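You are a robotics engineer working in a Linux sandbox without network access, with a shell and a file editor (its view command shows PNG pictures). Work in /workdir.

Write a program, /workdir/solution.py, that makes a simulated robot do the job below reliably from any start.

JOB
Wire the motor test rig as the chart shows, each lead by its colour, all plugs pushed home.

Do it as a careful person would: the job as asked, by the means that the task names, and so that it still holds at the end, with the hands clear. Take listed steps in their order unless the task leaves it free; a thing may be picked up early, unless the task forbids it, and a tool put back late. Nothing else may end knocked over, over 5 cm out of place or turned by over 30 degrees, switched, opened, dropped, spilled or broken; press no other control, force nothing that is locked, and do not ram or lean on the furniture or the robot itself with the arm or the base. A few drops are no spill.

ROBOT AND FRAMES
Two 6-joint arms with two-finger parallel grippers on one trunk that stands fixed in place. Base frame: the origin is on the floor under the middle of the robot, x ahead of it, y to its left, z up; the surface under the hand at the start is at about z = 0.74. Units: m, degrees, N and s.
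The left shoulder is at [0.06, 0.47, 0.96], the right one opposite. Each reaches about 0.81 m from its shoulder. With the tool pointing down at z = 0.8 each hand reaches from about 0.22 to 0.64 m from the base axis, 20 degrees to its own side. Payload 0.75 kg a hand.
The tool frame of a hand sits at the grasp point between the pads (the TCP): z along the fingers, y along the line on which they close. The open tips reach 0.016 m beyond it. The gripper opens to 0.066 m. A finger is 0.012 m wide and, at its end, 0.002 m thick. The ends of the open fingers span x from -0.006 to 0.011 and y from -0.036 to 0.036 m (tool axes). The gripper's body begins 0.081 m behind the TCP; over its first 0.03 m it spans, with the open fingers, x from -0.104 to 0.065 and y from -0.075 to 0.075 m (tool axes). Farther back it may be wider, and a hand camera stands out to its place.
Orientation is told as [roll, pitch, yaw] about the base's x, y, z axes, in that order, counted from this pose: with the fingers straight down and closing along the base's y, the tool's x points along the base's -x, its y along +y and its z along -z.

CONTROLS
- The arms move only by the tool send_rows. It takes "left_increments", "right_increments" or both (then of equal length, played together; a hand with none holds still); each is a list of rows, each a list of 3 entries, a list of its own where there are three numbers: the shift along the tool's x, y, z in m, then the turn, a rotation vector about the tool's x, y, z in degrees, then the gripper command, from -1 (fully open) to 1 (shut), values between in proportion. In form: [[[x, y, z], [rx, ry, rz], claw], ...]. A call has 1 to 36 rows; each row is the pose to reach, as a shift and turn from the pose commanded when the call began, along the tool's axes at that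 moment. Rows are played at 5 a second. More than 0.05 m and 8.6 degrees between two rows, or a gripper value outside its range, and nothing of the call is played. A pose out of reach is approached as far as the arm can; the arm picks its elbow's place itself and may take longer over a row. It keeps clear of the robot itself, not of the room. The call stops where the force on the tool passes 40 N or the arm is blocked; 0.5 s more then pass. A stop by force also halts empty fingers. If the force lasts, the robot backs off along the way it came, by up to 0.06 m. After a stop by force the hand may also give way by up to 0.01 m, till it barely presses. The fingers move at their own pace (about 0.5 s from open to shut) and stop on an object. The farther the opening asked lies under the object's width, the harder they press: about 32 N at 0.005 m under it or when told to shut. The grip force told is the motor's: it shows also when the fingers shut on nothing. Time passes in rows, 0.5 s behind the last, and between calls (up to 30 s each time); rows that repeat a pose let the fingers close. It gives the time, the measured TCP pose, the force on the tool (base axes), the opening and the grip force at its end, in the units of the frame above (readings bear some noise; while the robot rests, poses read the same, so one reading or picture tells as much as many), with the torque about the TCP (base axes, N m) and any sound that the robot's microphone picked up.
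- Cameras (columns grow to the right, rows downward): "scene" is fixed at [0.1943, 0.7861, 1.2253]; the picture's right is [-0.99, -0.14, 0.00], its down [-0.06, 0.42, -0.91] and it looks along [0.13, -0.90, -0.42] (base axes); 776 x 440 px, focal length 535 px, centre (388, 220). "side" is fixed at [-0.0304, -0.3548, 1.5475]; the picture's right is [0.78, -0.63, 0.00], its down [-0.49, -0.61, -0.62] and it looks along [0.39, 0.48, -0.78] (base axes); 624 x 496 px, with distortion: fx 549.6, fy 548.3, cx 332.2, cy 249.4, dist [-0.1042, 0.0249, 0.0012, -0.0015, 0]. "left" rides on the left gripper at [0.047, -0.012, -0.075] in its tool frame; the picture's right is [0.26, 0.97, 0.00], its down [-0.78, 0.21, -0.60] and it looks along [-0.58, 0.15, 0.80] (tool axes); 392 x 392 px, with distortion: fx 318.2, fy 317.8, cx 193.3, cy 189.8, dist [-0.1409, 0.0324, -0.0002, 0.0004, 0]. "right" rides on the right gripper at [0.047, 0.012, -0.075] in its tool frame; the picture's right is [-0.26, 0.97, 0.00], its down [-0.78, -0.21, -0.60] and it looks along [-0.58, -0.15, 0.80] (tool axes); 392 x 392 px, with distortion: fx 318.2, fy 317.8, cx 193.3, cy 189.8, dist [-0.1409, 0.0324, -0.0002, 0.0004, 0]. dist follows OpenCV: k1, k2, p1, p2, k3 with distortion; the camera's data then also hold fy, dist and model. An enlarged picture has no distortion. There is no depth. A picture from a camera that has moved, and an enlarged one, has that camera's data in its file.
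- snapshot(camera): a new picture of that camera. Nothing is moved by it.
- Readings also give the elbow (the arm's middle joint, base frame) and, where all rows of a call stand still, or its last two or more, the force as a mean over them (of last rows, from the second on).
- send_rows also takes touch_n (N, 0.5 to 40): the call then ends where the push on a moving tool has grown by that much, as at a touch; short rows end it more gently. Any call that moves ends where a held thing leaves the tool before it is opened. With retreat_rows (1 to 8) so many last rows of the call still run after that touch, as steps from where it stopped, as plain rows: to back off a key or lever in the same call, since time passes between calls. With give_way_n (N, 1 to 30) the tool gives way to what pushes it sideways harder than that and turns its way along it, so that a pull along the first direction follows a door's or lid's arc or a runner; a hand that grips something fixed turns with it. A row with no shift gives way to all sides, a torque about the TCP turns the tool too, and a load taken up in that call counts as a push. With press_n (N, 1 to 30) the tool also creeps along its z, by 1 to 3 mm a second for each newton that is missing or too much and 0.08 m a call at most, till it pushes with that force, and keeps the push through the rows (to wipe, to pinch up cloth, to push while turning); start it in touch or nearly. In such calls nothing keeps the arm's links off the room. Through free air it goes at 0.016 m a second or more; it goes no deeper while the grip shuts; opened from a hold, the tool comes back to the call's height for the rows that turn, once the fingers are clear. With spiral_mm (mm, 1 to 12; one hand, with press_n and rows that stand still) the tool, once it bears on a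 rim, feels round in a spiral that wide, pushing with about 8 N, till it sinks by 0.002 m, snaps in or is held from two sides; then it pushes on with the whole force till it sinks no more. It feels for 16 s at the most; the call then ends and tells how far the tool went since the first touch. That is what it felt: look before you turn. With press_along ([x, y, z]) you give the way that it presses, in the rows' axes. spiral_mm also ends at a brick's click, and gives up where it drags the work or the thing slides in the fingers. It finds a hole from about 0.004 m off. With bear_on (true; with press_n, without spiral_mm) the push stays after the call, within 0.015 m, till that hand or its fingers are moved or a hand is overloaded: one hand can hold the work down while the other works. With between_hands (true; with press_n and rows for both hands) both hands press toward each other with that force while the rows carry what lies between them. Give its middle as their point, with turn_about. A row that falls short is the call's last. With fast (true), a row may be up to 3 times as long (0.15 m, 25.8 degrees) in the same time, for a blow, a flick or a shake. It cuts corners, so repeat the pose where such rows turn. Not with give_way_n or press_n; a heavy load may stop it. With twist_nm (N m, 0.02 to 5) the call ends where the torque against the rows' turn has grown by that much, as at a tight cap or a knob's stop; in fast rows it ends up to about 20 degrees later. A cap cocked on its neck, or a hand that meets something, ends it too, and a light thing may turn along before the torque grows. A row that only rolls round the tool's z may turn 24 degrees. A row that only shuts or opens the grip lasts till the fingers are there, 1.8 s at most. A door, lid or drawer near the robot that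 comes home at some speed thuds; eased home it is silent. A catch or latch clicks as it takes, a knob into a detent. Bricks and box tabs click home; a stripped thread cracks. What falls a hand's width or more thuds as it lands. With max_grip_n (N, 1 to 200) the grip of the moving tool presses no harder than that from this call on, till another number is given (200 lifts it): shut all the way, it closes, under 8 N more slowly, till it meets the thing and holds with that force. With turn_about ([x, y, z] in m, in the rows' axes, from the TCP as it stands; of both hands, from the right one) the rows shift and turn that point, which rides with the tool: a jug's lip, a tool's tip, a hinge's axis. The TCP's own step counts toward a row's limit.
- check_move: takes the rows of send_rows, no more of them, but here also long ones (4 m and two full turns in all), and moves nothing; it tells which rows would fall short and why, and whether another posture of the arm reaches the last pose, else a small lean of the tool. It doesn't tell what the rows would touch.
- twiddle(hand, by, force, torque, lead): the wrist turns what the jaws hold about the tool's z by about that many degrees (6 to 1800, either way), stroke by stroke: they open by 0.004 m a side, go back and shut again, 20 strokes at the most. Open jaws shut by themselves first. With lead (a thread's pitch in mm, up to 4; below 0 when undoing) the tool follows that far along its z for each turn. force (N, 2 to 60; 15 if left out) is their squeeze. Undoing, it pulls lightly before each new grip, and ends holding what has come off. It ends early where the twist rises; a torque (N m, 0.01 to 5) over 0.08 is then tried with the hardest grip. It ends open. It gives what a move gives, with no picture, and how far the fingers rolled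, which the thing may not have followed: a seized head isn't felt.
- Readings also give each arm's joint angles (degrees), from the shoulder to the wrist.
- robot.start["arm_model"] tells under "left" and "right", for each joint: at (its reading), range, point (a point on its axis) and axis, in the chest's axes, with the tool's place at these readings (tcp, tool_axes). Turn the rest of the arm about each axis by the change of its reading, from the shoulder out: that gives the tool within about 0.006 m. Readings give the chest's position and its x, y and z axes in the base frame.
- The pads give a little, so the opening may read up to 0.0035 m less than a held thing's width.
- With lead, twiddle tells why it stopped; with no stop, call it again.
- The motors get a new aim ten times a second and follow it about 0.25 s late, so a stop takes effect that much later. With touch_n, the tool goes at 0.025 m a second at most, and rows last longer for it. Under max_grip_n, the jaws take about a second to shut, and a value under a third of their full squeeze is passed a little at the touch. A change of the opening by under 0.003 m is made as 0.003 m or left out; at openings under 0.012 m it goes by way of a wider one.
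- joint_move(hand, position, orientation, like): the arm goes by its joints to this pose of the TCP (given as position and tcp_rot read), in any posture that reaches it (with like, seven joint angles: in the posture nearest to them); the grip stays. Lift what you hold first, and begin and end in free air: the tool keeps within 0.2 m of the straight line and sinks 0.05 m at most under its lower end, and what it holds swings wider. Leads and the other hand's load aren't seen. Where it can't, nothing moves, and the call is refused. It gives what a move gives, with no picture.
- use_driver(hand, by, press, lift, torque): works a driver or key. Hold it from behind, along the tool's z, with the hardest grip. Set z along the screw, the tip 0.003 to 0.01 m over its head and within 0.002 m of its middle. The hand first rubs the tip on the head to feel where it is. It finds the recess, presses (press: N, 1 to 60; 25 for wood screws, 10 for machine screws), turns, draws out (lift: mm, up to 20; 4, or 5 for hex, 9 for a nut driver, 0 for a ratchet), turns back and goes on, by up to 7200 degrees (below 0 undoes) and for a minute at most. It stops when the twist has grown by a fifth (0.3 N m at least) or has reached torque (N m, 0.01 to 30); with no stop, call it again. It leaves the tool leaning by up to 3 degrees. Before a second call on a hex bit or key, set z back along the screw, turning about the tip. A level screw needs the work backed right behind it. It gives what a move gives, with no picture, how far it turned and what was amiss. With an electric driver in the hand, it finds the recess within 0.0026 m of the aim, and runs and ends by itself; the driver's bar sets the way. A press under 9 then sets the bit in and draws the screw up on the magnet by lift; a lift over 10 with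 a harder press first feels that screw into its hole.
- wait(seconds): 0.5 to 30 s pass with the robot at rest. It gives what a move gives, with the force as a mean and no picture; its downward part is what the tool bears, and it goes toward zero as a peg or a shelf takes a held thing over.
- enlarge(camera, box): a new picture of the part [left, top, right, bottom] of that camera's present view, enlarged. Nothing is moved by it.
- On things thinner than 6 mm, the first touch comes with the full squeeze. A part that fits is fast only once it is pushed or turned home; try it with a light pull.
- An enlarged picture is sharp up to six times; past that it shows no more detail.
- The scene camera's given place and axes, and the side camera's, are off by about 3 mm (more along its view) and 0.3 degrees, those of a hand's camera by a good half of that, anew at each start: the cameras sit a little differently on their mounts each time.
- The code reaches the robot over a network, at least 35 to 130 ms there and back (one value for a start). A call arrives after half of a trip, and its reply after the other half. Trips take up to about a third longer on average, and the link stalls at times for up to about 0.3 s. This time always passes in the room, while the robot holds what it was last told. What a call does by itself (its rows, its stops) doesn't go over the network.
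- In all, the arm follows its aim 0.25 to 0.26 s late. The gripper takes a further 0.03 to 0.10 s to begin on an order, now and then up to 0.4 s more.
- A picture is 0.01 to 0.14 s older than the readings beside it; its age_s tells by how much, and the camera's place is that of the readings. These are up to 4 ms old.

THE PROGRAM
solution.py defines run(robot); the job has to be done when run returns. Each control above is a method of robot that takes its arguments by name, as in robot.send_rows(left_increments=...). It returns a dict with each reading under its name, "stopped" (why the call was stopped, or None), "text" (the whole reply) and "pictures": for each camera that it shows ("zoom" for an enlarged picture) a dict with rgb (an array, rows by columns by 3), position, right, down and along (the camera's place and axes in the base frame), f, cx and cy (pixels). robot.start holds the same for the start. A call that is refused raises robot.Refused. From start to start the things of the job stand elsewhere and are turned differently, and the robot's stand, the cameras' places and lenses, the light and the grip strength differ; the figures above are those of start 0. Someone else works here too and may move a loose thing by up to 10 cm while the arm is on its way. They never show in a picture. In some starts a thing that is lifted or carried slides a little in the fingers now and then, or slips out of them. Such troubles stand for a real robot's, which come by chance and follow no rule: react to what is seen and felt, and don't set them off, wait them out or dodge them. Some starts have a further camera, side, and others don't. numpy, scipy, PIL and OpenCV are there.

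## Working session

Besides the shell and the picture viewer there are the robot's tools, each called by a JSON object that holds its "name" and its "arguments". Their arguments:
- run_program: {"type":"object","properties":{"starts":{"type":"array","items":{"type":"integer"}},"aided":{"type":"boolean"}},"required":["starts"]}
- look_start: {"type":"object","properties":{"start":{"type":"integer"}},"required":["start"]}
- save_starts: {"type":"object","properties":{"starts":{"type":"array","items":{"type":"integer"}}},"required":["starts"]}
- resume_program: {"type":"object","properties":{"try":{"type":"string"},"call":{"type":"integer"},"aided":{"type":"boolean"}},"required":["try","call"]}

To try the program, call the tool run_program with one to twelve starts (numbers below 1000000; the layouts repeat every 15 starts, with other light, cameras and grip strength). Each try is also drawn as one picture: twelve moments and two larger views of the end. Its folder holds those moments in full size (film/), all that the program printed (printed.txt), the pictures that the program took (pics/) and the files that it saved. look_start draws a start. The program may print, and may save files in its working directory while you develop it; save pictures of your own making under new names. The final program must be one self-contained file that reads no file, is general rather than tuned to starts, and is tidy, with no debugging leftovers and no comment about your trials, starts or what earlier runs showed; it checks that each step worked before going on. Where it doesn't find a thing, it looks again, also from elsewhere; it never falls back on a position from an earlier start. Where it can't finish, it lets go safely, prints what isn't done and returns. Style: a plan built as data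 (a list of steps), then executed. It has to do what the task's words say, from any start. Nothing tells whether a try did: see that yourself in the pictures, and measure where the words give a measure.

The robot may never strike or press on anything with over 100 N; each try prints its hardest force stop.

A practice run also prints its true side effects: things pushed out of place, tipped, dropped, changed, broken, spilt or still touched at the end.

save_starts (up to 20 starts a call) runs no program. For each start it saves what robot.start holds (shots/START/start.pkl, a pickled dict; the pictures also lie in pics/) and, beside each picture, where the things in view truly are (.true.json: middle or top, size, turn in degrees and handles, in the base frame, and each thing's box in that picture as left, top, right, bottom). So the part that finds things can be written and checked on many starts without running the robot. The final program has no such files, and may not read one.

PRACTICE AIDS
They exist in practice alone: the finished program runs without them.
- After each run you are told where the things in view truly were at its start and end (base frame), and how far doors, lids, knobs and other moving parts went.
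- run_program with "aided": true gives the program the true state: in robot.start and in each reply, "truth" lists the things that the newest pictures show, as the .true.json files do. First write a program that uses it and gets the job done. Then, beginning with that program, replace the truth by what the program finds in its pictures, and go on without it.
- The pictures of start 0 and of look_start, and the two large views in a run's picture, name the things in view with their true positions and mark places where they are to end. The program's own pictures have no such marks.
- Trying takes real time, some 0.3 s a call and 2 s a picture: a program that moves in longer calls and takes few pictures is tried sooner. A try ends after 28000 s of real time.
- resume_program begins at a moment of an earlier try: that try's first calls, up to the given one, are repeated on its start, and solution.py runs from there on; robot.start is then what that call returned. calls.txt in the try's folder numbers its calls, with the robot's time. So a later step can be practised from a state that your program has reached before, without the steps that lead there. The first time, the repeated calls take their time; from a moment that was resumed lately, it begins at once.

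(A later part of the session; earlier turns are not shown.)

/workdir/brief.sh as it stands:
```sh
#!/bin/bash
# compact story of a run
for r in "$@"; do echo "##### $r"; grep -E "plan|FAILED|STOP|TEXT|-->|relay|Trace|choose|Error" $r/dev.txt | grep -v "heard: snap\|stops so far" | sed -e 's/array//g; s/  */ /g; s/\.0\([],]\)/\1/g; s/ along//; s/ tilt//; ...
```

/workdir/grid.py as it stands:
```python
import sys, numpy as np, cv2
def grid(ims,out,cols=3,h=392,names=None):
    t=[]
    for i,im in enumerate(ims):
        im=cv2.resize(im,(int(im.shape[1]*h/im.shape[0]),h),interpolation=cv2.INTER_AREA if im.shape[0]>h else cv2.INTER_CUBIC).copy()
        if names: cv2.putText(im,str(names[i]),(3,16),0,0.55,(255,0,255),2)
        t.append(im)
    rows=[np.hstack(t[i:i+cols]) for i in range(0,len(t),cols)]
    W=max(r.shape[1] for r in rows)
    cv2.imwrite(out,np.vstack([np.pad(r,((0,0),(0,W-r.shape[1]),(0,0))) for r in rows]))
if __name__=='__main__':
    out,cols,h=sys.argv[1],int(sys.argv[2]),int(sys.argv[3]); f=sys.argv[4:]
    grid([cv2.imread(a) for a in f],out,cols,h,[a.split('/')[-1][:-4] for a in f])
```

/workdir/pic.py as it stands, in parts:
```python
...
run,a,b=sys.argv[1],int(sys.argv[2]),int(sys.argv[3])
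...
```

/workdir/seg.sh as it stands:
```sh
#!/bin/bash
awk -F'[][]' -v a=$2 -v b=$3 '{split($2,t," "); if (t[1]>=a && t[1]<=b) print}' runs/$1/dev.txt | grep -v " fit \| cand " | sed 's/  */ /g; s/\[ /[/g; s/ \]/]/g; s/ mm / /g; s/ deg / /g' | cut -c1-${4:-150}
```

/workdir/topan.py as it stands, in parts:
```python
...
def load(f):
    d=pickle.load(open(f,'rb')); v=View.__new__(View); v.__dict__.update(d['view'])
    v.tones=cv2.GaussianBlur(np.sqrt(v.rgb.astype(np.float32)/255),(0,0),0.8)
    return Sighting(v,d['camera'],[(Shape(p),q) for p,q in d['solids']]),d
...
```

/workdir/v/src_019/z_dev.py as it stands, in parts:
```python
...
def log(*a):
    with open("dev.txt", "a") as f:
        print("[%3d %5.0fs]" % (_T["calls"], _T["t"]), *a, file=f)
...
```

```bash
cd /workdir && ./brief.sh runs/022_start1; grep -E "seated" runs/022_start1/dev.txt | sed 's/  */ /g' | cut -c1-150; grep -n -A60 -e "-->  OUT B" runs/022_start1/dev.txt | grep -E "press|tip|snap|held" | sed 's/  */ /g' | cut -c1-170 | tail -30
```

```text
##### runs/022_start1

[ 37] plan red black yellow blue
[ 39] [-48.6 248.1] -22 0.2 left 15 -3 [0 0] [-24 12]
[ 39] [-69.1 200. ] -23 0.3 r[0.1 0 0] left 10 -8 [0 0] [-12 12] --> IN +
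[ 74] [-65.3 217.8] 43 4.2 left 20 -3 [0 0] [-12 -12] --> +12 V
[160] FAILED connect [red] the plug does not go into +12 V
[172] [-76.9 207.2] 45 5.1 left 20 -3 --> +12 V
[241] [-33.6 116.4] -12 0.4 left 15 -3 [0 0] [-36 0]
[241] [-47.2 66.4] -12 -2.6 r[2.7 0 0] left 25 2 [8 8] [-24 24] --> 0 V
[285] [-28.6 63.5] -23 -6.9 r[3.2 0 0] left 20 -8 [0 8] [-48 36] --> IN -
[288] FAILED connect [black] the black plug is not where it was seen
[301] [-28.8 63.6] -23 -8.6 r[3.2 0 0] left 15 -8 [0 8] [-48 36]
[301] drag [-28.8 63.6] -23 -9.3 r[6 0 0] left 10 -39 [0 8] [-36 48]
[307] FAILED connect [black] the fingers closed on nothing
[322] [-42.5 43.2] -50 None
[322] drag [-42.5 43.2] -50 -4.8 r[0 0 6.8] left 10 -81 [0 0] [-36 0]
[341] [-70.2 60.7] -50 -16.4 r[6 0 0.8] left 20 2 [0 -8] [0 -36] --> IN -
[344] FAILED connect [black] the black plug is not where it was seen
[347] [-147.7 -133.7] 26 5.6 left 20 -3
[347] [-125.6 -181.6] 24 8.6 right 30 -3 [0 0] [12 0] --> OUT A
[389] [-126.7 -161.4] -64 -2.9 r[1 0 0] right 15 -3 [0 0] [0 12] --> M 1
[432] [-121.9 6.4] 6 9.1 left 30 -3
[432] [-116.3 -45.4] 6 -9.5 right 35 -8 [0 0] [-36 0] --> OUT B
[477] [-32.7 -71.9] 22 -7.5 r[3.2 0 0] right 40 -3 [0 0] [-48 -24] --> M 2
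[559] [-70.8 60.9] -51 -14.6 r[6 0 0.6] left 20 -3 [-8 -8] [-12 -24] --> IN -
[562] FAILED connect [black] the black plug is not where it was seen
[575] [-70.7 61. ] -51 -16.1 r[6 0 0] left 15 2 [0 -8] [0 -12]
[575] drag [-70.7 61. ] -51 -2.4 r[0 0 4] left 10 -53 [0 0] [0 48]
[592] [-70.1 101.8] -48 -0.2 left 15 -3 [0 0] [0 12] --> IN -
[519 852s] seated M 2 0.93 [-0.5 0.2 -0.1] mm [ 1.7 0.6 -0.4] deg True TRUE[ 3 -3 -1] -0
[522 854s] seated M 1 0.99 [-0.5 0.1 0.1] mm [ 1.2 -0.2 -0. ] deg True TRUE[ 3 -3 -1] -1
[526 862s] seated OUT B 0.90 [-2.5 -0.1 -0. ] mm [ 0.6 -0.4 -0.7] deg True TRUE[ 7 -3 -1] -0
[529 864s] seated OUT A 1.00 [-0.4 -0.1 -0. ] mm [-0.3 -0.2 0.2] deg True TRUE[ 5 -3 -1] -0
[532 866s] seated IN - 0.34 [ 1. -0.5 -0. ] mm [-0.3 -0. 0.1] deg True TRUE[ 6 -45 -1] 1
[535 869s] seated IN - 0.24 [-2.5 1.1 0.1] mm [-0.6 -0. 0.2] deg True TRUE[ 6 -45 -1] 1
[538 873s] seated IN - 0.43 [0.4 0.9 0.1] mm [-0.8 0.1 0.2] deg True TRUE[ 6 -45 -1] 1
[541 876s] seated IN + 0.98 [-0.3 0.4 0. ] mm [-1.8 0. -0.9] deg True TRUE[ 6 -3 -1] 1
[544 879s] seated +12 V 0.86 [-0.3 0. 0. ] mm [ 0.1 -0.4 0. ] deg True TRUE[ 7 -2 -1] -1
[547 881s] seated 0 V 0.92 [ 0.2 -0. -0.1] mm [ 0.9 -0.3 0.1] deg True TRUE[ 7 -2 -1] -1
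[629 1039s] seated M 2 0.96 [-0.4 0.2 -0.1] mm [ 1.6 0.5 -0.4] deg True TRUE[ 3 -3 -1] -1
[632 1042s] seated M 1 0.98 [-0.5 0.1 0.1] mm [ 1.2 -0.2 -0.1] deg True TRUE[ 3 -3 -1] -1
[636 1050s] seated OUT B 0.91 [-2.5 -0.1 -0.1] mm [ 0.8 -0.4 -0.6] deg True TRUE[ 6 -3 -1] -0
[640 1053s] seated OUT A 0.98 [-0.4 -0.2 -0. ] mm [-0.4 -0.2 0.2] deg True TRUE[ 5 -3 -1] -0
[643 1056s] seated IN - 0.88 [ 0.1 0.3 -0. ] mm [ 2.4 -0.2 0.5] deg True TRUE[ 5 -3 -1] -0
[646 1058s] seated IN + 0.97 [-0.4 0.3 0. ] mm [-1.8 -0.1 -0.6] deg True TRUE[ 5 -3 -1] -0
[649 1061s] seated +12 V 0.95 [-0.4 -0. -0. ] mm [-0.2 -0.4 0. ] deg True TRUE[ 7 -2 -1] -1
[652 1063s] seated 0 V 0.88 [-0. -0.1 -0.1] mm [ 0.5 -0.3 0.2] deg True TRUE[ 7 -2 -1] -1
685-[446 724s] held 0.97 [-1.2 0.1 -0.7] mm [-0. -0.3 -0.4] deg TRUE[ 6 -2 -1] -1
690-[449 738s] held 0.98 [ 0.1 0.1 -0.1] mm [-0. -0.2 0. ] deg TRUE[ 6 -2 -1] -1
691-[449 738s] tip [-27. -1.2 -0.8] mm [ 0.1 -0.1 -0.3] deg True True
696-[452 740s] held 0.95 [ 0.1 0. -0.1] mm [-0. -0. -0.] deg TRUE[ 5 -2 -2] -1
697-[452 740s] tip [-13.7 0.6 -1.4] mm [-0.1 0.1 0.3] deg True True
702-[455 742s] held 0.94 [-0. 0. 0.] mm [-0. -0. 0.] deg TRUE[ 5 -2 -1] -1
703-[455 742s] tip [-5.6 0.6 0.1] mm [-0.1 0.1 0.3] deg True True
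705-[457 745s] press 3 [ 1. -1. -0.2] mm [ 0.3 0.2 -0.3] deg [-7. 4.1 3.1] 0.0109 False
706-[458 747s] press 6 [ 4.9 -0.1 1. ] mm [ 0.1 -0.3 -0.4] deg [-4.5 0. -0.7] 0.0109 False
707-[459 748s] press 10 [10.3 0. 0.9] mm [-0.1 -0.3 -0.6] deg [-7.5 1.7 -2.5] 0.0109 False
708-[460 751s] press 14 [12.6 -0.5 0.7] mm [ 0.1 -0.2 -0.6] deg [-18. 3.9 1.6] 0.0109 False
709-[461 752s] TEXT ['heard: snap']
710-[461 752s] press 18 [16.8 -0.3 0.8] mm [ 0. -0.3 -0.6] deg [-17.2 0.9 -1.4] 0.0109 True
711-[462 755s] press 9.0 [16.8 -0.2 0.7] mm [ 0.1 -0.1 -0.3] deg [-15. 4.2 2.5] 0.0109 True
712-[463 758s] press 0.5 [16.6 0.2 0.9] mm [ 0.1 0. -0. ] deg [-5.6 3.6 4. ] 0.0109 True
```

```bash
cd /workdir && cat > tplug.py <<'E'
import pickle,sys
d=pickle.load(open(sys.argv[1]+'/log.pkl','rb')); col=sys.argv[2]; a,b=int(sys.argv[3]),int(sys.argv[4])
last=None
for i,(n,k,o) in enumerate(d['log'],1):
    t=o.get('truth')
    if t and a<=i<=b:
        t=t['things'] if isinstance(t,dict) else t
        s=[(x['centre'],x['yaw']) for x in t if x['name'].startswith(col) and 'plug' in x['name']]
        if s!=last: print(i,n,s)
        last=s
E
python3 tplug.py runs/022_start1 blue 440 530; ./seg.sh 022_start1 463 512 130 | head -60
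```

```text
440 snapshot [([0.344, 0.147, 0.746], -84.0), ([0.349, 0.095, 0.746], -84.0)]
443 send_rows [([0.344, 0.146, 0.746], -84.0), ([0.349, 0.095, 0.746], -84.0)]
444 send_rows [([0.344, 0.146, 0.75], -84.0), ([0.349, 0.095, 0.746], -84.0)]
445 send_rows [([0.344, 0.145, 0.777], -84.0), ([0.349, 0.095, 0.746], -84.0)]
447 send_rows [([0.406, 0.073, 0.772], -90.0), ([0.393, 0.075, 0.746], -70.0)]
450 send_rows [([0.42, 0.074, 0.772], -89.0), ([0.402, 0.074, 0.746], -65.0)]
453 send_rows [([0.428, 0.074, 0.773], -89.0), ([0.41, 0.073, 0.746], -64.0)]
456 send_rows [([0.434, 0.073, 0.773], -90.0), ([0.416, 0.072, 0.746], -65.0)]
458 send_rows [([0.439, 0.074, 0.774], -90.0), ([0.42, 0.072, 0.746], -65.0)]
459 send_rows [([0.444, 0.074, 0.774], -90.0), ([0.426, 0.071, 0.746], -66.0)]
460 send_rows [([0.446, 0.074, 0.774], -90.0), ([0.428, 0.07, 0.746], -66.0)]
461 send_rows [([0.45, 0.074, 0.774], -90.0), ([0.432, 0.069, 0.746], -67.0)]
484 send_rows [([0.45, 0.074, 0.774], -91.0), ([0.432, 0.069, 0.746], -67.0)]
485 send_rows [([0.45, 0.075, 0.773], -93.0), ([0.433, 0.069, 0.746], -67.0)]
486 send_rows [([0.45, 0.076, 0.773], -93.0), ([0.433, 0.069, 0.746], -67.0)]
487 send_rows [([0.449, 0.077, 0.772], -97.0), ([0.433, 0.069, 0.746], -67.0)]
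490 send_rows [([0.449, 0.077, 0.771], -97.0), ([0.433, 0.069, 0.746], -67.0)]
492 send_rows [([0.449, 0.077, 0.77], -97.0), ([0.433, 0.069, 0.746], -67.0)]
493 send_rows [([0.449, 0.077, 0.77], -97.0), ([0.432, 0.074, 0.748], -66.0)]
494 send_rows [([0.449, 0.077, 0.771], -96.0), ([0.431, 0.073, 0.749], -66.0)]
495 send_rows [([0.448, 0.074, 0.774], -90.0), ([0.396, 0.038, 0.766], -67.0)]
496 send_rows [([0.448, 0.074, 0.774], -90.0), ([0.384, 0.048, 0.775], -66.0)]
498 send_rows [([0.448, 0.074, 0.774], -90.0), ([0.407, -0.083, 0.777], -90.0)]
501 send_rows [([0.448, 0.074, 0.774], -90.0), ([0.42, -0.087, 0.773], -91.0)]
504 send_rows [([0.448, 0.074, 0.774], -90.0), ([0.428, -0.086, 0.774], -90.0)]
507 send_rows [([0.448, 0.074, 0.774], -90.0), ([0.434, -0.086, 0.773], -90.0)]
508 send_rows [([0.448, 0.074, 0.774], -90.0), ([0.434, -0.086, 0.773], -91.0)]
509 send_rows [([0.448, 0.074, 0.774], -90.0), ([0.438, -0.086, 0.774], -91.0)]
510 send_rows [([0.448, 0.074, 0.774], -90.0), ([0.443, -0.087, 0.774], -90.0)]
511 send_rows [([0.448, 0.074, 0.774], -90.0), ([0.445, -0.087, 0.774], -90.0)]
512 send_rows [([0.448, 0.074, 0.774], -90.0), ([0.45, -0.087, 0.774], -90.0)]
[463 758s] press 0.5 [16.6 0.2 0.9] [0.1 0. -0.] [-5.6 3.6 4.] 0.0109 True
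[465 761s] go left [-52.1 -66.7 101.1] miss [-2.2 -1.9 2.2] [-0.2 0. 0.2] [56. 35. 87. -33. 49. 77.] [2.5 -3. -2.]
[465 761s] === connect blue ['M 2']
[466 764s] go left [-170. -45.4 170.] miss [5. -1. 2.3] [-0.5 0.1 0.4] [54. 25. 85. 9. 78. 50.] [0.7 -0.2 -1.2]
[468 768s] go left [-170. -40. 170.] miss [0.5 1.7 -2.3] [0.2 0.2 0.4] [53. 24. 85. 10. 78. 49.] [1.4 -2.5 0.2]
[470 772s] go left [-170. 40. 170.] miss [-2.1 1.5 -3.] [0.6 -0. 0.1] [46. 14. 102. 10. 74. 41.] [2.1 -2.8 -0.1]
[472 777s] go left [-170. -150. 170.] miss [-0.9 -2.3 -5.] [0.3 0.4 -0.1] [60. 44. 51. 10. 92. 58.] [-2.5 5.6 0.]
[474 781s] go left [-190. -1.9 170.] miss [-0.5 2.1 4.2] [-0.2 -0.3 -0.3] [52. 18. 97. 10. 74. 48.] [2.6 -1.6 -0.2]
[476 784s] go left [-120. -131.9 170.] miss [-1.6 -2.3 -5.] [-0.1 -0. -0.] [54. 48. 43. 10. 97. 53.] [-3.8 5.2 -1.]
[477 784s] choose [-32.7 -71.9] 22 ('-7.5 r[3.2, 0.0, 0.0] right tilt 40 along -3', [0.0, 0.0], [-48.0, -24.0])
[477 784s] --> M 2
[479 794s] go right [-79.4 -90.4 66.1] miss [-1. 9.1 11.9] [1.7 -0.5 0.1] [66. 48. 76. -48. 37. 81.] [-1.5 -2.6 1.3]
[480 795s] go right [-79.4 -90.4 66.1] miss [-0.9 0.1 3.5] [0.2 -0.2 0.3] [67. 48. 75. -48. 37. 82.] [-0.3 -1.2 -1.3]
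[482 795s] lying 0.95 tint 0.97 [0.6 0.1 -0.3] [0. 0. 1.8] z 5.7 TRUE[5 -2 -1] -0
[484 800s] go right [-42.8 -76.4 32.8] miss [4.2 -1.6 -6.] [-0.5 -0.2 0.1] [64. 55. 66. -44. 35. 75.] [-3.3 -4.6 0.]
[485 801s] go right [-42.8 -76.4 32.8] miss [4.3 -3.9 -2.6] [-0.1 -0.2 -0.5] [64. 55. 65. -44. 35. 74.] [-8.6 -9.1 4.9]
[486 802s] go right [-42.8 -76.4 32.8] miss [4.5 -4.4 -1.8] [-0.4 0.2 -0.3] [64. 56. 65. -45. 34. 75.] [-7.4 -4.5 4.9]
[489 804s] lying 0.92 tint 0.97 [0.9 -0. 0.1] [0. 0. -0.4] z 5.7 TRUE[5 -2 -1] -0
[490 806s] go right [-41.9 -76.3 19.9] miss [0.2 -0.9 -5.2] [0. 0.2 0.1] [64. 57. 64. -46. 35. 76.] [-14.6 -17.3 12.3]
[491 807s] go right [-41.9 -76.3 19.9] miss [0.2 -2.4 -3.9] [-0.3 0.3 -0.1] [64. 57. 64. -46. 34. 76.] [-13.1 -14.8 14.3]
[492 808s] go right [-41.9 -76.3 19.9] miss [0.4 -2.3 -2.9] [-0.7 -0.1 0.1] [63. 57. 64. -46. 34. 76.] [-11.4 -15.2 15.8]
[493 809s] width 0.0111
[494 810s] go right [-43.6 -71.5 27.] miss [0.2 0.9 2.8] [-0.2 -0.5 -0.1] [63. 57. 65. -45. 33. 76.] [-5.7 -3.4 6.]
[495 816s] go right [-91.6 -95.5 53.] miss [-11.9 11.3 11.6] [0.7 -0.1 1.2] [66. 47. 81. -54. 32. 88.] [1.4 3.1 -2.6]
[496 818s] go right [-91.6 -95.5 53.] miss [-0.2 2.1 2.4] [0.6 -0.2 0.2] [67. 46. 80. -52. 33. 87.] [-0.8 -0.5 -1.9]
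[497 818s] held 0.90 [0.7 0.1 -0.6] [-0. -0.5 0.3] TRUE[5 -2 0] -1
[498 827s] go right [-69.5 -227.2 48.3] miss [0.1 -4. -4.2] [-1.1 0.2 -0.4] [62. 37. 100. -61. 38. 113.] [-2.1 -3.1 1.]
[500 827s] held 0.94 [0.3 -0. -0.2] [0. -0.1 0.2] TRUE[4 -3 0] 0
[500 827s] tip [-26.2 4. 4.1] [1.1 -0.2 0.6] True True
[501 829s] go right [-56.8 -227.2 48.5] miss [0.2 0.8 0.3] [0.1 -0.2 0.2] [60. 38. 98. -60. 39. 110.] [-2.1 -2.1 0.9]
[503 829s] held 0.93 [0.3 -0. -0.1] [0. -0.1 -0.] TRUE[4 -4 -1] 0
[503 829s] tip [-13.2 -1. -0.5] [-0.1 0.2 -0.3] True True
[504 831s] go right [-48.1 -227.2 48.6] miss [0.8 -1.3 -0.8] [0. 0. 0.2] [60. 39. 96. -59. 39. 109.] [-2.4 -2. 1.1]
[506 831s] held 0.92 [-0. -0. 0.] [-0. -0.1 -0.] TRUE[4 -3 -1] -1
[506 831s] tip [-4.7 1.1 0.9] [-0. -0.1 -0.3] True True
[507 833s] go right [-42. -227.2 48.6] miss [0.2 -0.7 0.5] [0.1 -0.4 0.] [59. 39. 95. -58. 38. 107.] [-5.5 -3.9 2.3]
[508 834s] press 3 [1.7 1.2 -0.8] [0.5 0.3 -0.4] [-7.2 -4. 3.4] 0.0109 False
[509 836s] press 6 [5.7 0.4 0.8] [0.3 -0.3 -0.2] [-5.1 0.4 -2.2] 0.0109 False
[510 838s] press 10 [10.5 0. 1.] [0.3 -0.2 0.4] [-6. 0.4 -1.8] 0.0109 False
[511 840s] press 14 [12.8 -0.2 0.9] [0.3 -0.1 0.2] [-13.9 -2.6 0.4] 0.0109 False
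[512 841s] TEXT ['heard: snap']
[512 841s] press 18 [17.5 -0.4 1.1] [0.5 -0.3 0.2] [-17.4 -0.3 -1.4] 0.0109 True
```

```bash
cd /workdir && cat > seatan.py <<'E'
import re,glob,sys,collections,numpy as np
S=collections.defaultdict(list); F=[]
for f in sorted(sum((glob.glob(p+'/dev.txt') for p in sys.argv[1:]),[])):
    for l in open(f):
        m=re.search(r'seated (.+?) (\d\.\d\d) \[\s*(\S+)',l)
        if m: S[m[1]].append((float(m[2]),float(m[3])))
        m=re.match(r'\[\s*(\d+).* go (\w+) \[(.*?)\] miss \[(.*?)\].*\[(.*?)\]\s*$',l)
        if m:
            fo=np.array(m[5].split(),float); ms=np.array(m[4].split(),float)
            if np.linalg.norm(fo)>13: F.append((f[5:-8],m[1],m[2],np.array(m[3].split(),float).round().astype(int).tolist(),ms.round().astype(int).tolist(),fo.round().astype(int).tolist()))
for k,v in S.items():
    v=np.array(v); g=v[v[:,0]>0.5]
    print(k,len(v),'share',np.round(np.percentile(v[:,0],[0,10,50]),2),'x',np.sort(g[:,1])[[0,1,2,len(g)//2,-2,-1]])
print(len(F))
for r in F[:45]: print(*r)
E
python3 seatan.py 'runs/02[012]_*'; ./seg.sh 022_start1 74 172 140 | grep -E "tip|press|FAIL|held" | awk '{$2="";print}' | cut -c1-110 | head -70
```

```text
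M 2 16 share [0.93 0.94 0.97] x [-0.8 -0.7 -0.7 -0.5 -0.3 -0.2]
M 1 16 share [0.88 0.94 0.98] x [-0.6 -0.5 -0.5 -0.4 -0.2 -0.1]
OUT B 16 share [0.9  0.94 0.98] x [-2.5 -2.5 -0.9 -0.3 -0.1 -0. ]
OUT A 16 share [0.95 0.96 0.98] x [-0.8 -0.8 -0.8 -0.4 -0.2 -0.2]
IN - 18 share [0.24 0.4  0.92] x [-0.6 -0.3 -0.3 -0.1  0.1  0.1]
IN + 16 share [0.92 0.94 0.96] x [-0.5 -0.4 -0.4 -0.3 -0.1  0. ]
+12 V 16 share [0.85 0.88 0.95] x [-0.4 -0.3 -0.1  0.1  0.4  0.4]
0 V 17 share [0.48 0.6  0.75] x [-0.4 -0.1 -0.   0.2  0.4  1.3]
6
021_start2 143 left [-52, 222, 20] [-1, 7, -11] [-12, 0, 19]
021_start7 280 left [-108, 8, 23] [-8, 0, -5] [3, 3, 13]
022_start1 485 right [-43, -76, 33] [4, -4, -3] [-9, -9, 5]
022_start1 490 right [-42, -76, 20] [0, -1, -5] [-15, -17, 12]
022_start1 491 right [-42, -76, 20] [0, -2, -4] [-13, -15, 14]
022_start1 492 right [-42, -76, 20] [0, -2, -3] [-11, -15, 16]
[87  held 0.92 [1. 0.1 0.4] [-0. -0.7 0.] TRUE[8 -1 0] -1
[90  held 0.92 [0.1 0.1 -0.1] [-0. -0.2 0.3] TRUE[8 -2 -2] -0
[90  tip [-24.7 -1.1 -1.1] [0. -0.4 -0.7] True True
[93  held 0.89 [0.2 0. -0.1] [-0. -0. -0.1] TRUE[9 -3 -2] -1
[93  tip [-12.9 -1.1 -0.7] [-0.1 0. 0.4] True True
[96  held 0.95 [0.2 -0. -0.2] [-0.1 -0.3 -0.2] TRUE[9 -2 -2] -0
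[96  tip [-3.9 0.2 -0.5] [-0. -0.5 0.1] True True
[98  press 3 [3.2 -0.2 0.1] [-0. 0.2 -0.2] [-4.2 -0.5 -1.1] 0.0109 False
[99  press 6 [3.7 0. -0.1] [0. 0. 0.1] [-6.6 0.7 -2.6] 0.0109 False
[100  press 10 [6. 0.2 0.8] [-0.3 -0.3 0.1] [-7.7 0.2 -3.4] 0.0109 False
[101  press 14 [9.7 -0. 1.1] [-0.1 -0.5 -0.3] [-10.1 0.2 -5.7] 0.0109 False
[102  press 18 [11.1 -0.1 1.2] [0. -0.4 -0.2] [-19.1 0.9 0.1] 0.0109 False
[103  press 22 [11.3 -0.2 1.] [-0.1 -0.2 -0.2] [-26.4 1.3 1.2] 0.0109 False
[104  press 25 [11.5 -0.4 0.9] [-0. -0.2 -0.3] [-29.9 2.1 0.2] 0.0109 False
[105  press 28 [11.8 -0.4 0.6] [-0. -0.1 -0.1] [-31.8 1.9 -0.8] 0.0109 False
[106  press 31 [12.4 -0.4 0.7] [0.1 -0.3 -0.1] [-31. 0.8 -3.2] 0.0109 False
[107  press 15.5 [12.9 0.1 0.7] [-0. -0.2 0.1] [-20.4 2.5 0.7] 0.0109 False
[108  press 0.5 [12.8 0.3 0.8] [-0.1 -0.1 0.1] [-5.4 1.3 4.6] 0.0109 False
[111  held 0.93 [-1. 0. -0.6] [-0. 2.4 -0.3] TRUE[10 -3 -1] -1
[111  tip [-25.5 -0.5 0.3] [0.2 2.1 -0.3] True True
[114  held 0.88 [-0. 0. -0.] [-0. 0.1 0.1] TRUE[10 -3 -2] -0
[114  tip [-12.9 -0.4 -1.] [-0.4 -0.2 0.1] True True
[117  held 0.96 [0.1 -0. -0.] [-0. -0.1 -0.2] TRUE[10 -3 -2] -1
[117  tip [-4.5 -0.3 -0.3] [-0. -0.2 -0.1] True True
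[119  press 3 [3.7 0.7 0.6] [0.1 0.2 -0.1] [-3.3 -0.7 -0.4] 0.0109 False
[120  press 6 [6.1 0.1 0.3] [0.5 0.1 -0.5] [-6. 1.2 -0.8] 0.0109 False
[121  press 10 [7.9 -0.2 0.5] [0.3 0. -0.6] [-9.5 0.7 -1.7] 0.0109 False
[122  press 14 [11.3 -0.3 1.] [0. -0.1 -0.3] [-11.5 0.3 -4.6] 0.0109 False
[123  press 18 [12.2 -0.3 0.7] [0.1 -0.1 -0.4] [-19.2 0. 1.1] 0.0109 False
[124  press 22 [12.6 -0.4 0.5] [0.1 0.3 -0.5] [-25.8 2.3 0.1] 0.0109 False
[125  press 25 [13.7 -0.6 0.3] [0.4 0. -0.8] [-25.8 1.5 -1.] 0.0109 False
[126  press 28 [14.1 -0.7 0.1] [0.2 0.1 -0.4] [-31. 3.4 -1.1] 0.0109 False
[127  press 31 [14.6 -0.9 0.1] [0.2 0.2 -0.5] [-33.4 3.5 -0.4] 0.0109 False
[128  press 15.5 [16.3 -0.3 0.4] [0.1 0. -0.3] [-19.1 0.1 0.3] 0.0109 False
[129  press 0.5 [16.3 -0.1 0.5] [0.2 0.3 -0.2] [-5. 0.1 0.9] 0.0109 False
[132  held 0.96 [3.2 -0.1 -3.2] [-0.1 1.2 0.] TRUE[9 -2 -1] -1
[132  tip [-21.1 -0.1 -1.8] [0.1 1.1 -0.3] True True
[135  held 0.96 [0.2 0. -0.1] [-0. -0.1 -0.] TRUE[10 -2 -2] -1
[135  tip [-12.6 2. -1.] [-0.1 -0. -0.] True True
[138  held 0.97 [0.1 0. -0.1] [-0. -0.1 -0.1] TRUE[10 -2 -1] -1
[138  tip [-4.2 0.3 -0.5] [-0.1 -0.4 0.4] True True
[140  press 3 [2.6 -0.1 -0.1] [0.4 0.2 -0.3] [-4.3 -0.6 -1.4] 0.0109 False
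[141  press 6 [3.4 -0.2 -0.6] [0.3 0.3 -0.4] [-7.5 -0.1 -1.8] 0.0109 False
[142  press 10 [6.6 -0.2 0.4] [0.3 -0. -0.3] [-8.2 -0.1 -2.6] 0.0109 False
[143  press 14 [9.4 -0.1 0.9] [0.1 -0.2 -0.4] [-15.6 1.3 -1.] 0.0109 False
[144  press 18 [10.1 -0.4 0.7] [0.3 -0.2 -0.5] [-22.6 2.1 3.8] 0.0109 False
[145  press 22 [10.4 -0.6 0.6] [0.2 0. -0.3] [-26.3 2.6 1.2] 0.0109 False
[146  press 25 [11.1 -1. 0.9] [0.2 -0.1 -0.5] [-27. 1.8 -0.4] 0.0109 False
[147  press 28 [12.4 -1. 0.8] [0.2 -0.2 -0.7] [-28.5 1.4 0.6] 0.0109 False
[148  press 31 [19.1 -0.9 2.9] [0. -0.8 -0.6] [-23.8 1.3 -5.4] 0.0109 False
[149  press 15.5 [24.2 -0.3 3.6] [-0.2 -0.5 -0.4] [-16.3 0.5 2.4] 0.0108 False
[150  press 0.5 [24.4 -0. 2.1] [0.1 -0.3 -0.2] [-5.9 0. 5.] 0.0108 False
[153  held 0.59 [-8.8 0.2 -3.2] [0.2 -3. 2.8] TRUE[13 -3 -1] 2
[153  tip [-32.4 1.9 0.8] [0.5 -3. 2.5] True True
[156  held 0.68 [-4.1 -0.1 0.5] [0. 4.8 -1.6] TRUE[9 -3 0] 0
[156  tip [-18.7 -0.9 -3.2] [-0.3 4.6 -1.5] True True
[159  held 0.98 [0.4 0.1 -1.2] [0.1 -5.1 -1.] TRUE[8 -3 -2] -0
[159  tip [-3.8 0.3 3.] [0.7 -5. -0.9] True True
[160  FAILED connect ['red'] the plug does not go into +12 V
```

```bash
cd /workdir && ./seg.sh 022_start1 285 288; ./seg.sh 022_start1 341 344;  ./seg.sh 022_start1 559 562; cat pic.py; ls runs/022_start1/fits | grep -E "^(288|344|562)_"; python3 - <<'E'
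import cv2,glob,numpy as np
ims=[]
for c in ('288','344','562'):
    fs=sorted(glob.glob('/workdir/runs/022_start1/fits/%s_*plug*'%c))
    row=[cv2.resize(cv2.imread(f),(400,400)) for f in fs[:3]]
    while len(row)<3: row.append(np.zeros((400,400,3),np.uint8))
    ims.append(np.hstack(row))
cv2.imwrite('/workdir/v/a.png',np.vstack(ims))
E
```

```text
[285 431s] choose [-28.6 63.5] -23 ('-6.9 r[3.2, 0.0, 0.0] left tilt 20 along -8', [0.0, 8.0], [-48.0, 36.0])
[285 431s] --> IN -
[286 437s] go left [-57.7 75.7 77.1] miss [1.5 1.7 -0.1] [-0.2 -0.3 0.2] [38. 20. 116. -11. 28. 24.] [0.5 -0.8 1.6]
[288 437s] lying 0.82 tint 0.20 [-0.2 -0.3 -0.6] [0. 0. -1.3] z 5.4 TRUE[6 -3 -1] -0
[288 437s] FAILED connect ['black'] the black plug is not where it was seen
[341 539s] choose [-70.2 60.7] -50 ('-16.4 r[6.0, 0.0, 0.8] left tilt 20 along 2', [0.0, -8.0], [0.0, -36.0])
[341 539s] --> IN -
[342 546s] go left [-84. 77.1 77.1] miss [2.7 3.8 0.5] [0.3 -0.2 0.1] [36. 17. 121. 15. 25. -27.] [-0.3 -0.8 0.8]
[344 546s] flat 0.60 propped 0.81 [1.8 0.6 -2.3] [-0.2 -1.5 -1.2] deg
[344 546s] lying 0.81 tint 0.15 [1.6 -1. 0.] [-1.1 -0.9 -1.2] z 6.0 TRUE[7 -4 -1] -0
[344 546s] FAILED connect ['black'] the black plug is not where it was seen
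[559 907s] choose [-70.8 60.9] -51 ('-14.6 r[6.0, 0.0, 0.6] left tilt 20 along -3', [-8.0, -8.0], [-12.0, -24.0])
[559 907s] --> IN -
[560 915s] go left [-87.3 81.7 77.1] miss [2.1 5. -1.1] [0.4 0. 0.3] [35. 17. 122. 17. 25. -31.] [-0.9 -1. 0.9]
[562 915s] flat 0.73 propped 0.75 [2. 1.2 -2.] [8.6 -1.7 -0.6] deg
[562 915s] lying 0.73 tint 0.14 [0.9 -0.5 -0.7] [0. 0. 0.7] z 5.3 TRUE[6 -3 -2] -0
[562 915s] FAILED connect ['black'] the black plug is not where it was seen
"""pic.py run from to [cols h]: the pictures that the program took between two calls"""
import sys,pickle,glob,cv2
from grid import grid
run,a,b=sys.argv[1],int(sys.argv[2]),int(sys.argv[3])
L=pickle.load(open(run+'/log.pkl','rb'))['log']
files=sorted((f for f in glob.glob(run+'/pics/*.png')),key=lambda f:int(f.split('/')[-1].split('_')[0]))
calls=[(i+1,n) for i,(n,k,o) in enumerate(L) if n in('snapshot','enlarge')]
files=[f for f in files if not f.split('/')[-1].startswith('000')]
print(len(files),len(calls))
sel=[(c,f) for (c,n),f in zip(calls,files) if a<=c<=b and (n=='snapshot' or len(sys.argv)>6)]
grid([cv2.imread(f) for c,f in sel],'v/a.png',int(sys.argv[4]) if len(sys.argv)>4 else 5,int(sys.argv[5]) if len(sys.argv)>5 else 330,[c for c,f in sel])
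288_143_box.jpg
288_144_plug.jpg
344_162_box.jpg
344_163_plug.jpg
344_164_plug.jpg
344_165_plug.jpg
562_284_box.jpg
562_285_plug.jpg
562_286_plug.jpg
562_287_plug.jpg
```

View /workdir/v/a.png

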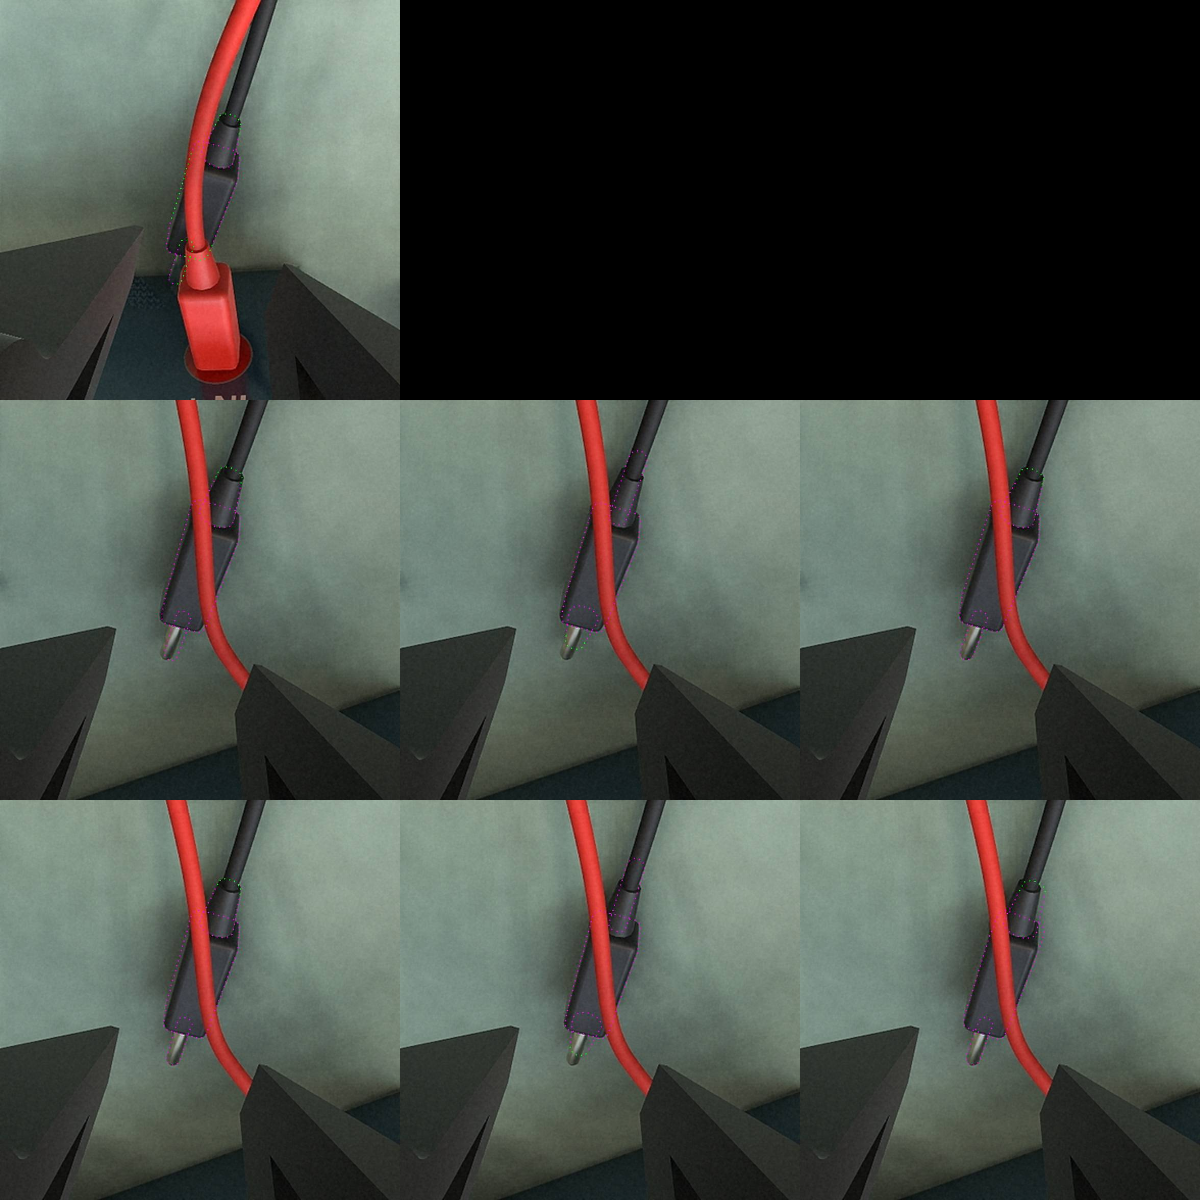

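```bash
cd /workdir && for s in 2 8; do echo "== $s"; grep -E "\-\->|snap" runs/021_start$s/dev.txt | grep -B0 -A1 -E "0 V|IN -" | grep -v "^--" | cut -c1-50 | tr '\n' ' '; echo; python3 tplug.py runs/021_start$s black 1 900 | python3 -c "
import sys,ast
last=None
for l in sys.stdin:
    i,n,s=l.split(' ',2); s=ast.literal_eval(s)
    p=[x for x in s if x[0][2]>0.77 and x[0][0]>0.445 and abs(abs(x[1])-90)<8]
    p=max(p,key=lambda x:x[0][1]) if p else None
    if p and p!=last: print(i,p,end='; ')
    last=p or last
print()"; done; python3 - <<'E'
import cv2,glob,numpy as np,re
ims=[]
for d in sorted(glob.glob('/workdir/runs/02[12]_start*')):
    ls=[l for l in open(d+'/dev.txt') if 'seated 0 V' in l]
    c=int(ls[-1][1:4]); f=sorted(glob.glob(d+'/fits/%03d_*plug*'%c))[0]
    im=cv2.resize(cv2.imread(f),(400,400)); im=(255*(im/255.)**0.7).astype(np.uint8); cv2.putText(im,d[-8:]+' '+re.sub(' +',' ',ls[-1].split('0 V')[1])[:12],(5,20),0,0.6,(0,255,255),2); ims.append(im)
cv2.imwrite('/workdir/v/a.png',np.vstack([np.hstack(ims[i:i+4]) for i in (0,4,8)]))
E
```

```text
== 2
[ 39    65s] -->  0 V [ 69   113s] TEXT ['heard: snap'] [ 75   124s] -->  IN - [ 90   150s] -->  IN - [119   195s] TEXT ['heard: snap'] 
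54 ([0.454, 0.216, 0.775], -90.0); 57 ([0.468, 0.215, 0.775], -90.0); 60 ([0.477, 0.217, 0.774], -90.0); 63 ([0.483, 0.216, 0.775], -90.0); 64 ([0.485, 0.218, 0.775], -90.0); 65 ([0.488, 0.217, 0.775], -90.0); 66 ([0.492, 0.217, 0.775], -90.0); 67 ([0.494, 0.217, 0.775], -90.0); 68 ([0.495, 0.217, 0.775], -90.0); 69 ([0.5, 0.217, 0.775], -90.0); 71 ([0.5, 0.217, 0.775], -89.0); 72 ([0.5, 0.217, 0.774], -90.0); 139 ([0.5, 0.218, 0.773], -91.0); 140 ([0.5, 0.219, 0.773], -95.0); 143 ([0.499, 0.219, 0.773], -94.0); 144 ([0.499, 0.218, 0.773], -92.0); 145 ([0.499, 0.217, 0.774], -90.0); 221 ([0.499, 0.217, 0.774], -91.0); 224 ([0.499, 0.217, 0.774], -90.0); 227 ([0.499, 0.217, 0.774], -91.0); 
== 8
[121   195s] -->  0 V [150   235s] TEXT ['heard: snap'] [156   246s] -->  IN - [185   290s] TEXT ['heard: snap'] 
150 ([0.45, 0.217, 0.775], -90.0); 151 ([0.45, 0.217, 0.774], -90.0); 152 ([0.45, 0.217, 0.774], -89.0); 153 ([0.45, 0.217, 0.774], -90.0); 210 ([0.45, 0.217, 0.774], -89.0); 240 ([0.45, 0.217, 0.774], -90.0); 241 ([0.45, 0.217, 0.773], -90.0); 248 ([0.449, 0.218, 0.775], -93.0); 250 ([0.449, 0.217, 0.774], -90.0); 265 ([0.449, 0.218, 0.773], -92.0); 268 ([0.449, 0.218, 0.773], -93.0); 269 ([0.449, 0.218, 0.773], -92.0); 270 ([0.449, 0.218, 0.772], -93.0); 271 ([0.449, 0.218, 0.773], -92.0); 273 ([0.449, 0.219, 0.775], -94.0); 275 ([0.449, 0.217, 0.774], -89.0); grep: warning: stray \ before -
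grep: warning: stray \ before -
```

View /workdir/v/a.png

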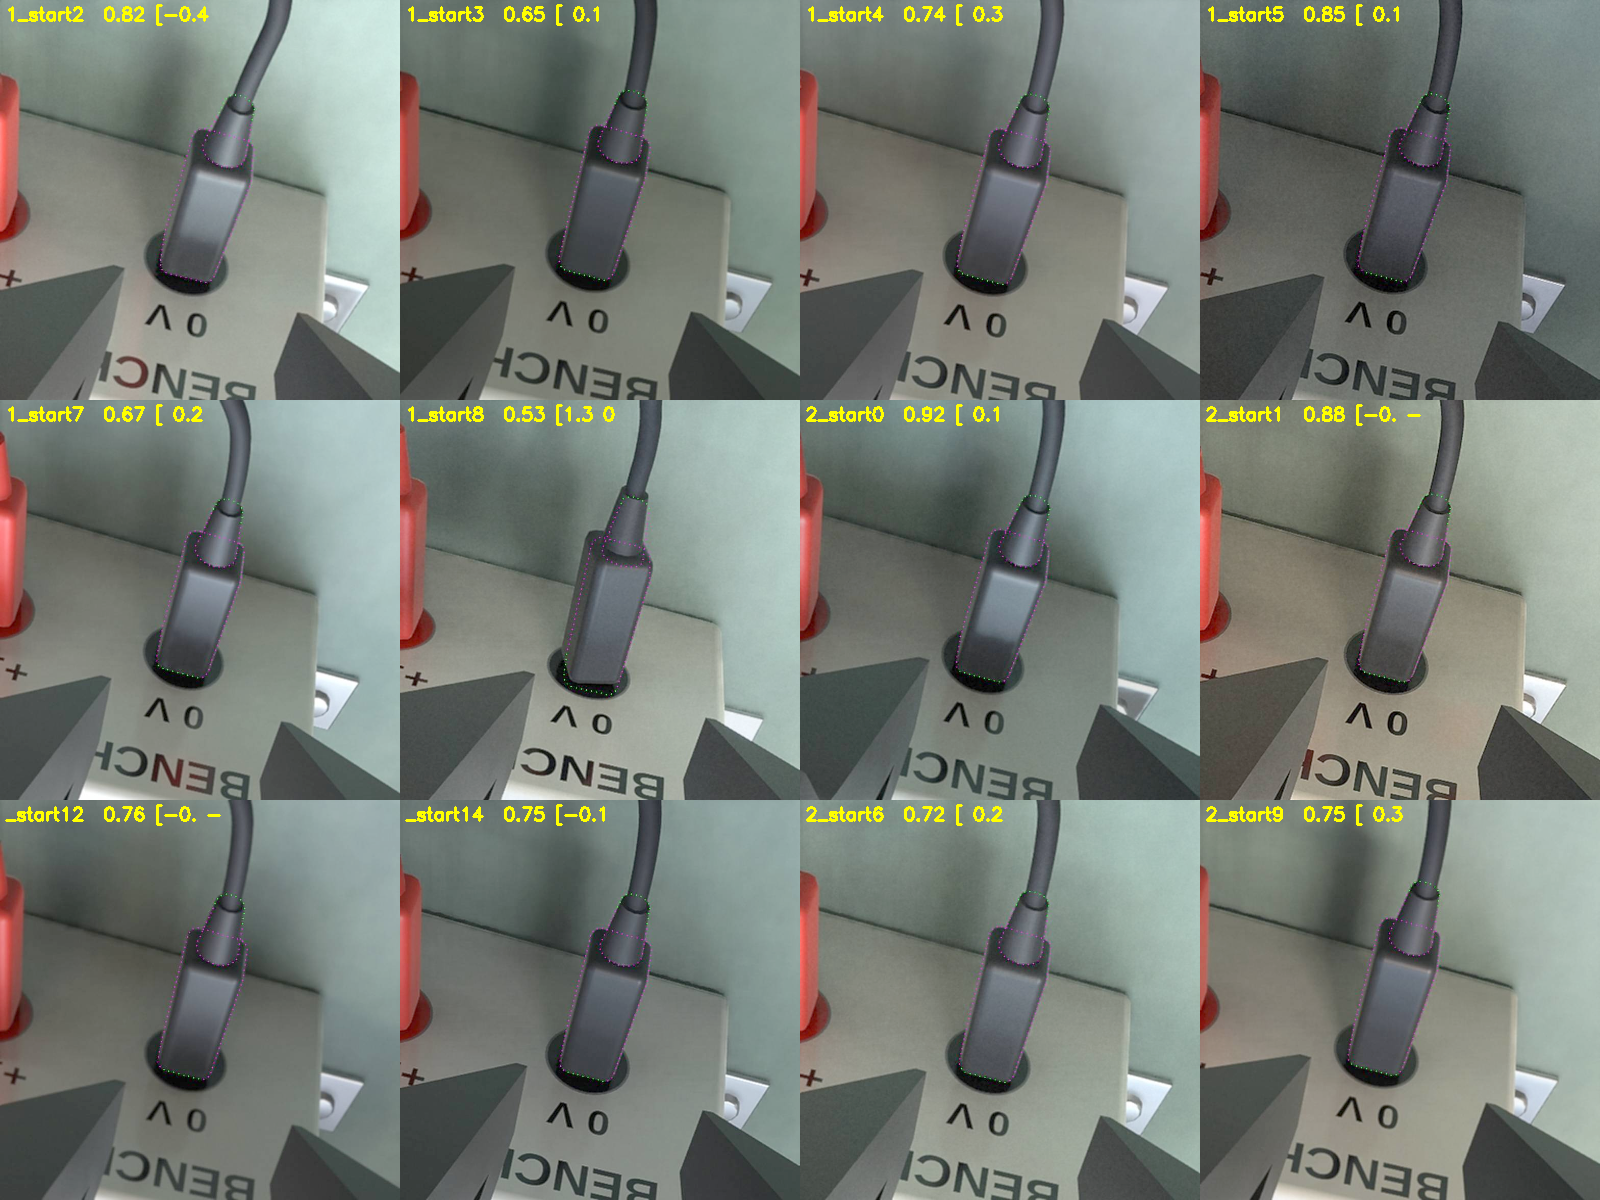

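```bash
cd /workdir && cat > snapan.py <<'E'
import pickle,glob,re,sys,collections,numpy as np
C=collections.Counter()
for d in sorted(sum((glob.glob(p) for p in sys.argv[1:]),[])):
    try: L=pickle.load(open(d+'/log.pkl','rb'))['log']
    except Exception: continue
    colour=None; seq=[]
    for l in open(d+'/dev.txt'):
        m=re.search(r"=== connect (\w+)",l)
        if m: colour=m[1]
        m=re.match(r"\[\s*(\d+).*press (\S+) .* (True|False)",l)
        if m:
            t=L[int(m[1])-1][2].get('truth')
            if not t: continue
            t=t['things'] if isinstance(t,dict) else t
            o=L[int(m[1])-1]; side='left' if 'left_increments' in o[1] else 'right'
            p=np.array(o[2][side+'_position'])
            ps=[x['centre'] for x in t if x['name'].startswith(colour) and 'plug' in x['name'] and x['centre'][2]>0.765]
            if not ps: continue
            c=min(ps,key=lambda c:abs(c[1]-p[1]))
            home=0.5 if c[0]>0.47 else 0.45
            C[(round((c[0]-home)*1e3),m[3])]+=1
print(sorted((k,v) for k,v in C.items() if k[0]>-7))
E
python3 snapan.py 'runs/01[5-9]_*' 'runs/02*'; ls runs/022_start1/pics | tail -5; cat survtest.py | head -30
```

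```text
704_zoom.png
706_left.json
706_left.png
707_zoom.json
707_zoom.png
from dettest import *
ims=[]
for run in sys.argv[1:]:
    top=TopView()
    fs=sorted(glob.glob(run+'/tops/*.pkl'),key=lambda f:int(os.path.basename(f)[:-4]))
    for k,f in enumerate(fs):
        s,d=load(f)
        if k and d['n']==1: break
        top.add(s)
    builtins.log=lambda *a:print(run[-7:],*a); top.crossings(); builtins.log=lambda *a:None
    ims.append(picture(top))
grid(ims,'v/a.png',2,390,sys.argv[1:])Traceback (most recent call last):
  File "/workdir/snapan.py", line 7, in <module>
    for l in open(d+'/dev.txt'):
             ~~~~^^^^^^^^^^^^^^
FileNotFoundError: [Errno 2] No such file or directory: 'runs/018_start11/dev.txt'
```

```bash
cd /workdir && python3 snapan.py 'runs/019_*' 'runs/02*'; head -30 dettest.py; cat runs/022_start1/pics/707_zoom.json; cat ed.py
```

```text
[((-6, 'False'), 105), ((-5, 'False'), 112), ((-4, 'False'), 94), ((-3, 'False'), 7), ((-2, 'False'), 9), ((-1, 'True'), 5), ((0, 'False'), 10), ((0, 'True'), 446)]
"""offline test of TopView.blobs / plugs on saved scans"""
from topan import *
import os,time,builtins
def seqs(run):
    out=[]
    for f in sorted(glob.glob(run+'/tops/*.pkl'),key=lambda f:int(os.path.basename(f)[:-4])):
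        s,d=load(f)
        if d['n']==1: out.append([])
        out[-1].append((os.path.basename(f)[:-4],s,d))
    return out
def loose(d,c): return [level(0,0,0)@p for p in d['truth'][c] if p[2,3]<.025]
def picture(top):
    cls = sum(top.maps[c][..., None] * np.array(k) for c, k in dict(red=(0, 0, 255), yellow=(0, 255, 255), blue=(255, 80, 0), black=(255, 255, 255)).items()).clip(0, 255).astype(np.uint8)
    cls[sum(l.seen for l in top.layers) == 0] = 60
    return np.ascontiguousarray(cls.transpose(1, 0, 2)[::-1, ::-1])
if __name__=='__main__':
  T,F=[],[]
  for run in sys.argv[1:]:
    for q,seq in enumerate(seqs(run)):
        top=TopView()
        for k,(name,s,d) in enumerate(seq[:6]):
            top.add(s)
            if k not in (0,min(len(seq),6)-1): continue
            if q==0 and k==5:
                builtins.log=print; top.crossings(); builtins.log=lambda *a:None
            for c in CHART:
                if set(CHART[c])<=d['filled']: continue
                truth=[p for _,_,dd in seq for p in loose(dd,c)]
                for b,sc in top.plugs(c,3):
                    g=min((gap(t,b) for t in truth),key=lambda g:norm(g[:2]),default=np.ones(6))
{"position": [0.3441, 0.3587, 0.8897], "right": [-0.2377, 0.9674, -0.0877], "down": [0.4852, 0.1965, 0.8521], "along": [0.8415, 0.16, -0.516], "f": 730.1, "cx": 186.9, "cy": 442.1, "age_s": 0.028}def sub(path, old, new, count=1):
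    s=open(path).read()
    assert s.count(old)>=1, (path, old[:60])
    open(path,'w').write(s.replace(old,new,count))
def between(path, a, b, new):
    s=open(path).read(); i=s.index(a); j=s.index(b,i)
    open(path,'w').write(s[:i]+new+s[j:])
```

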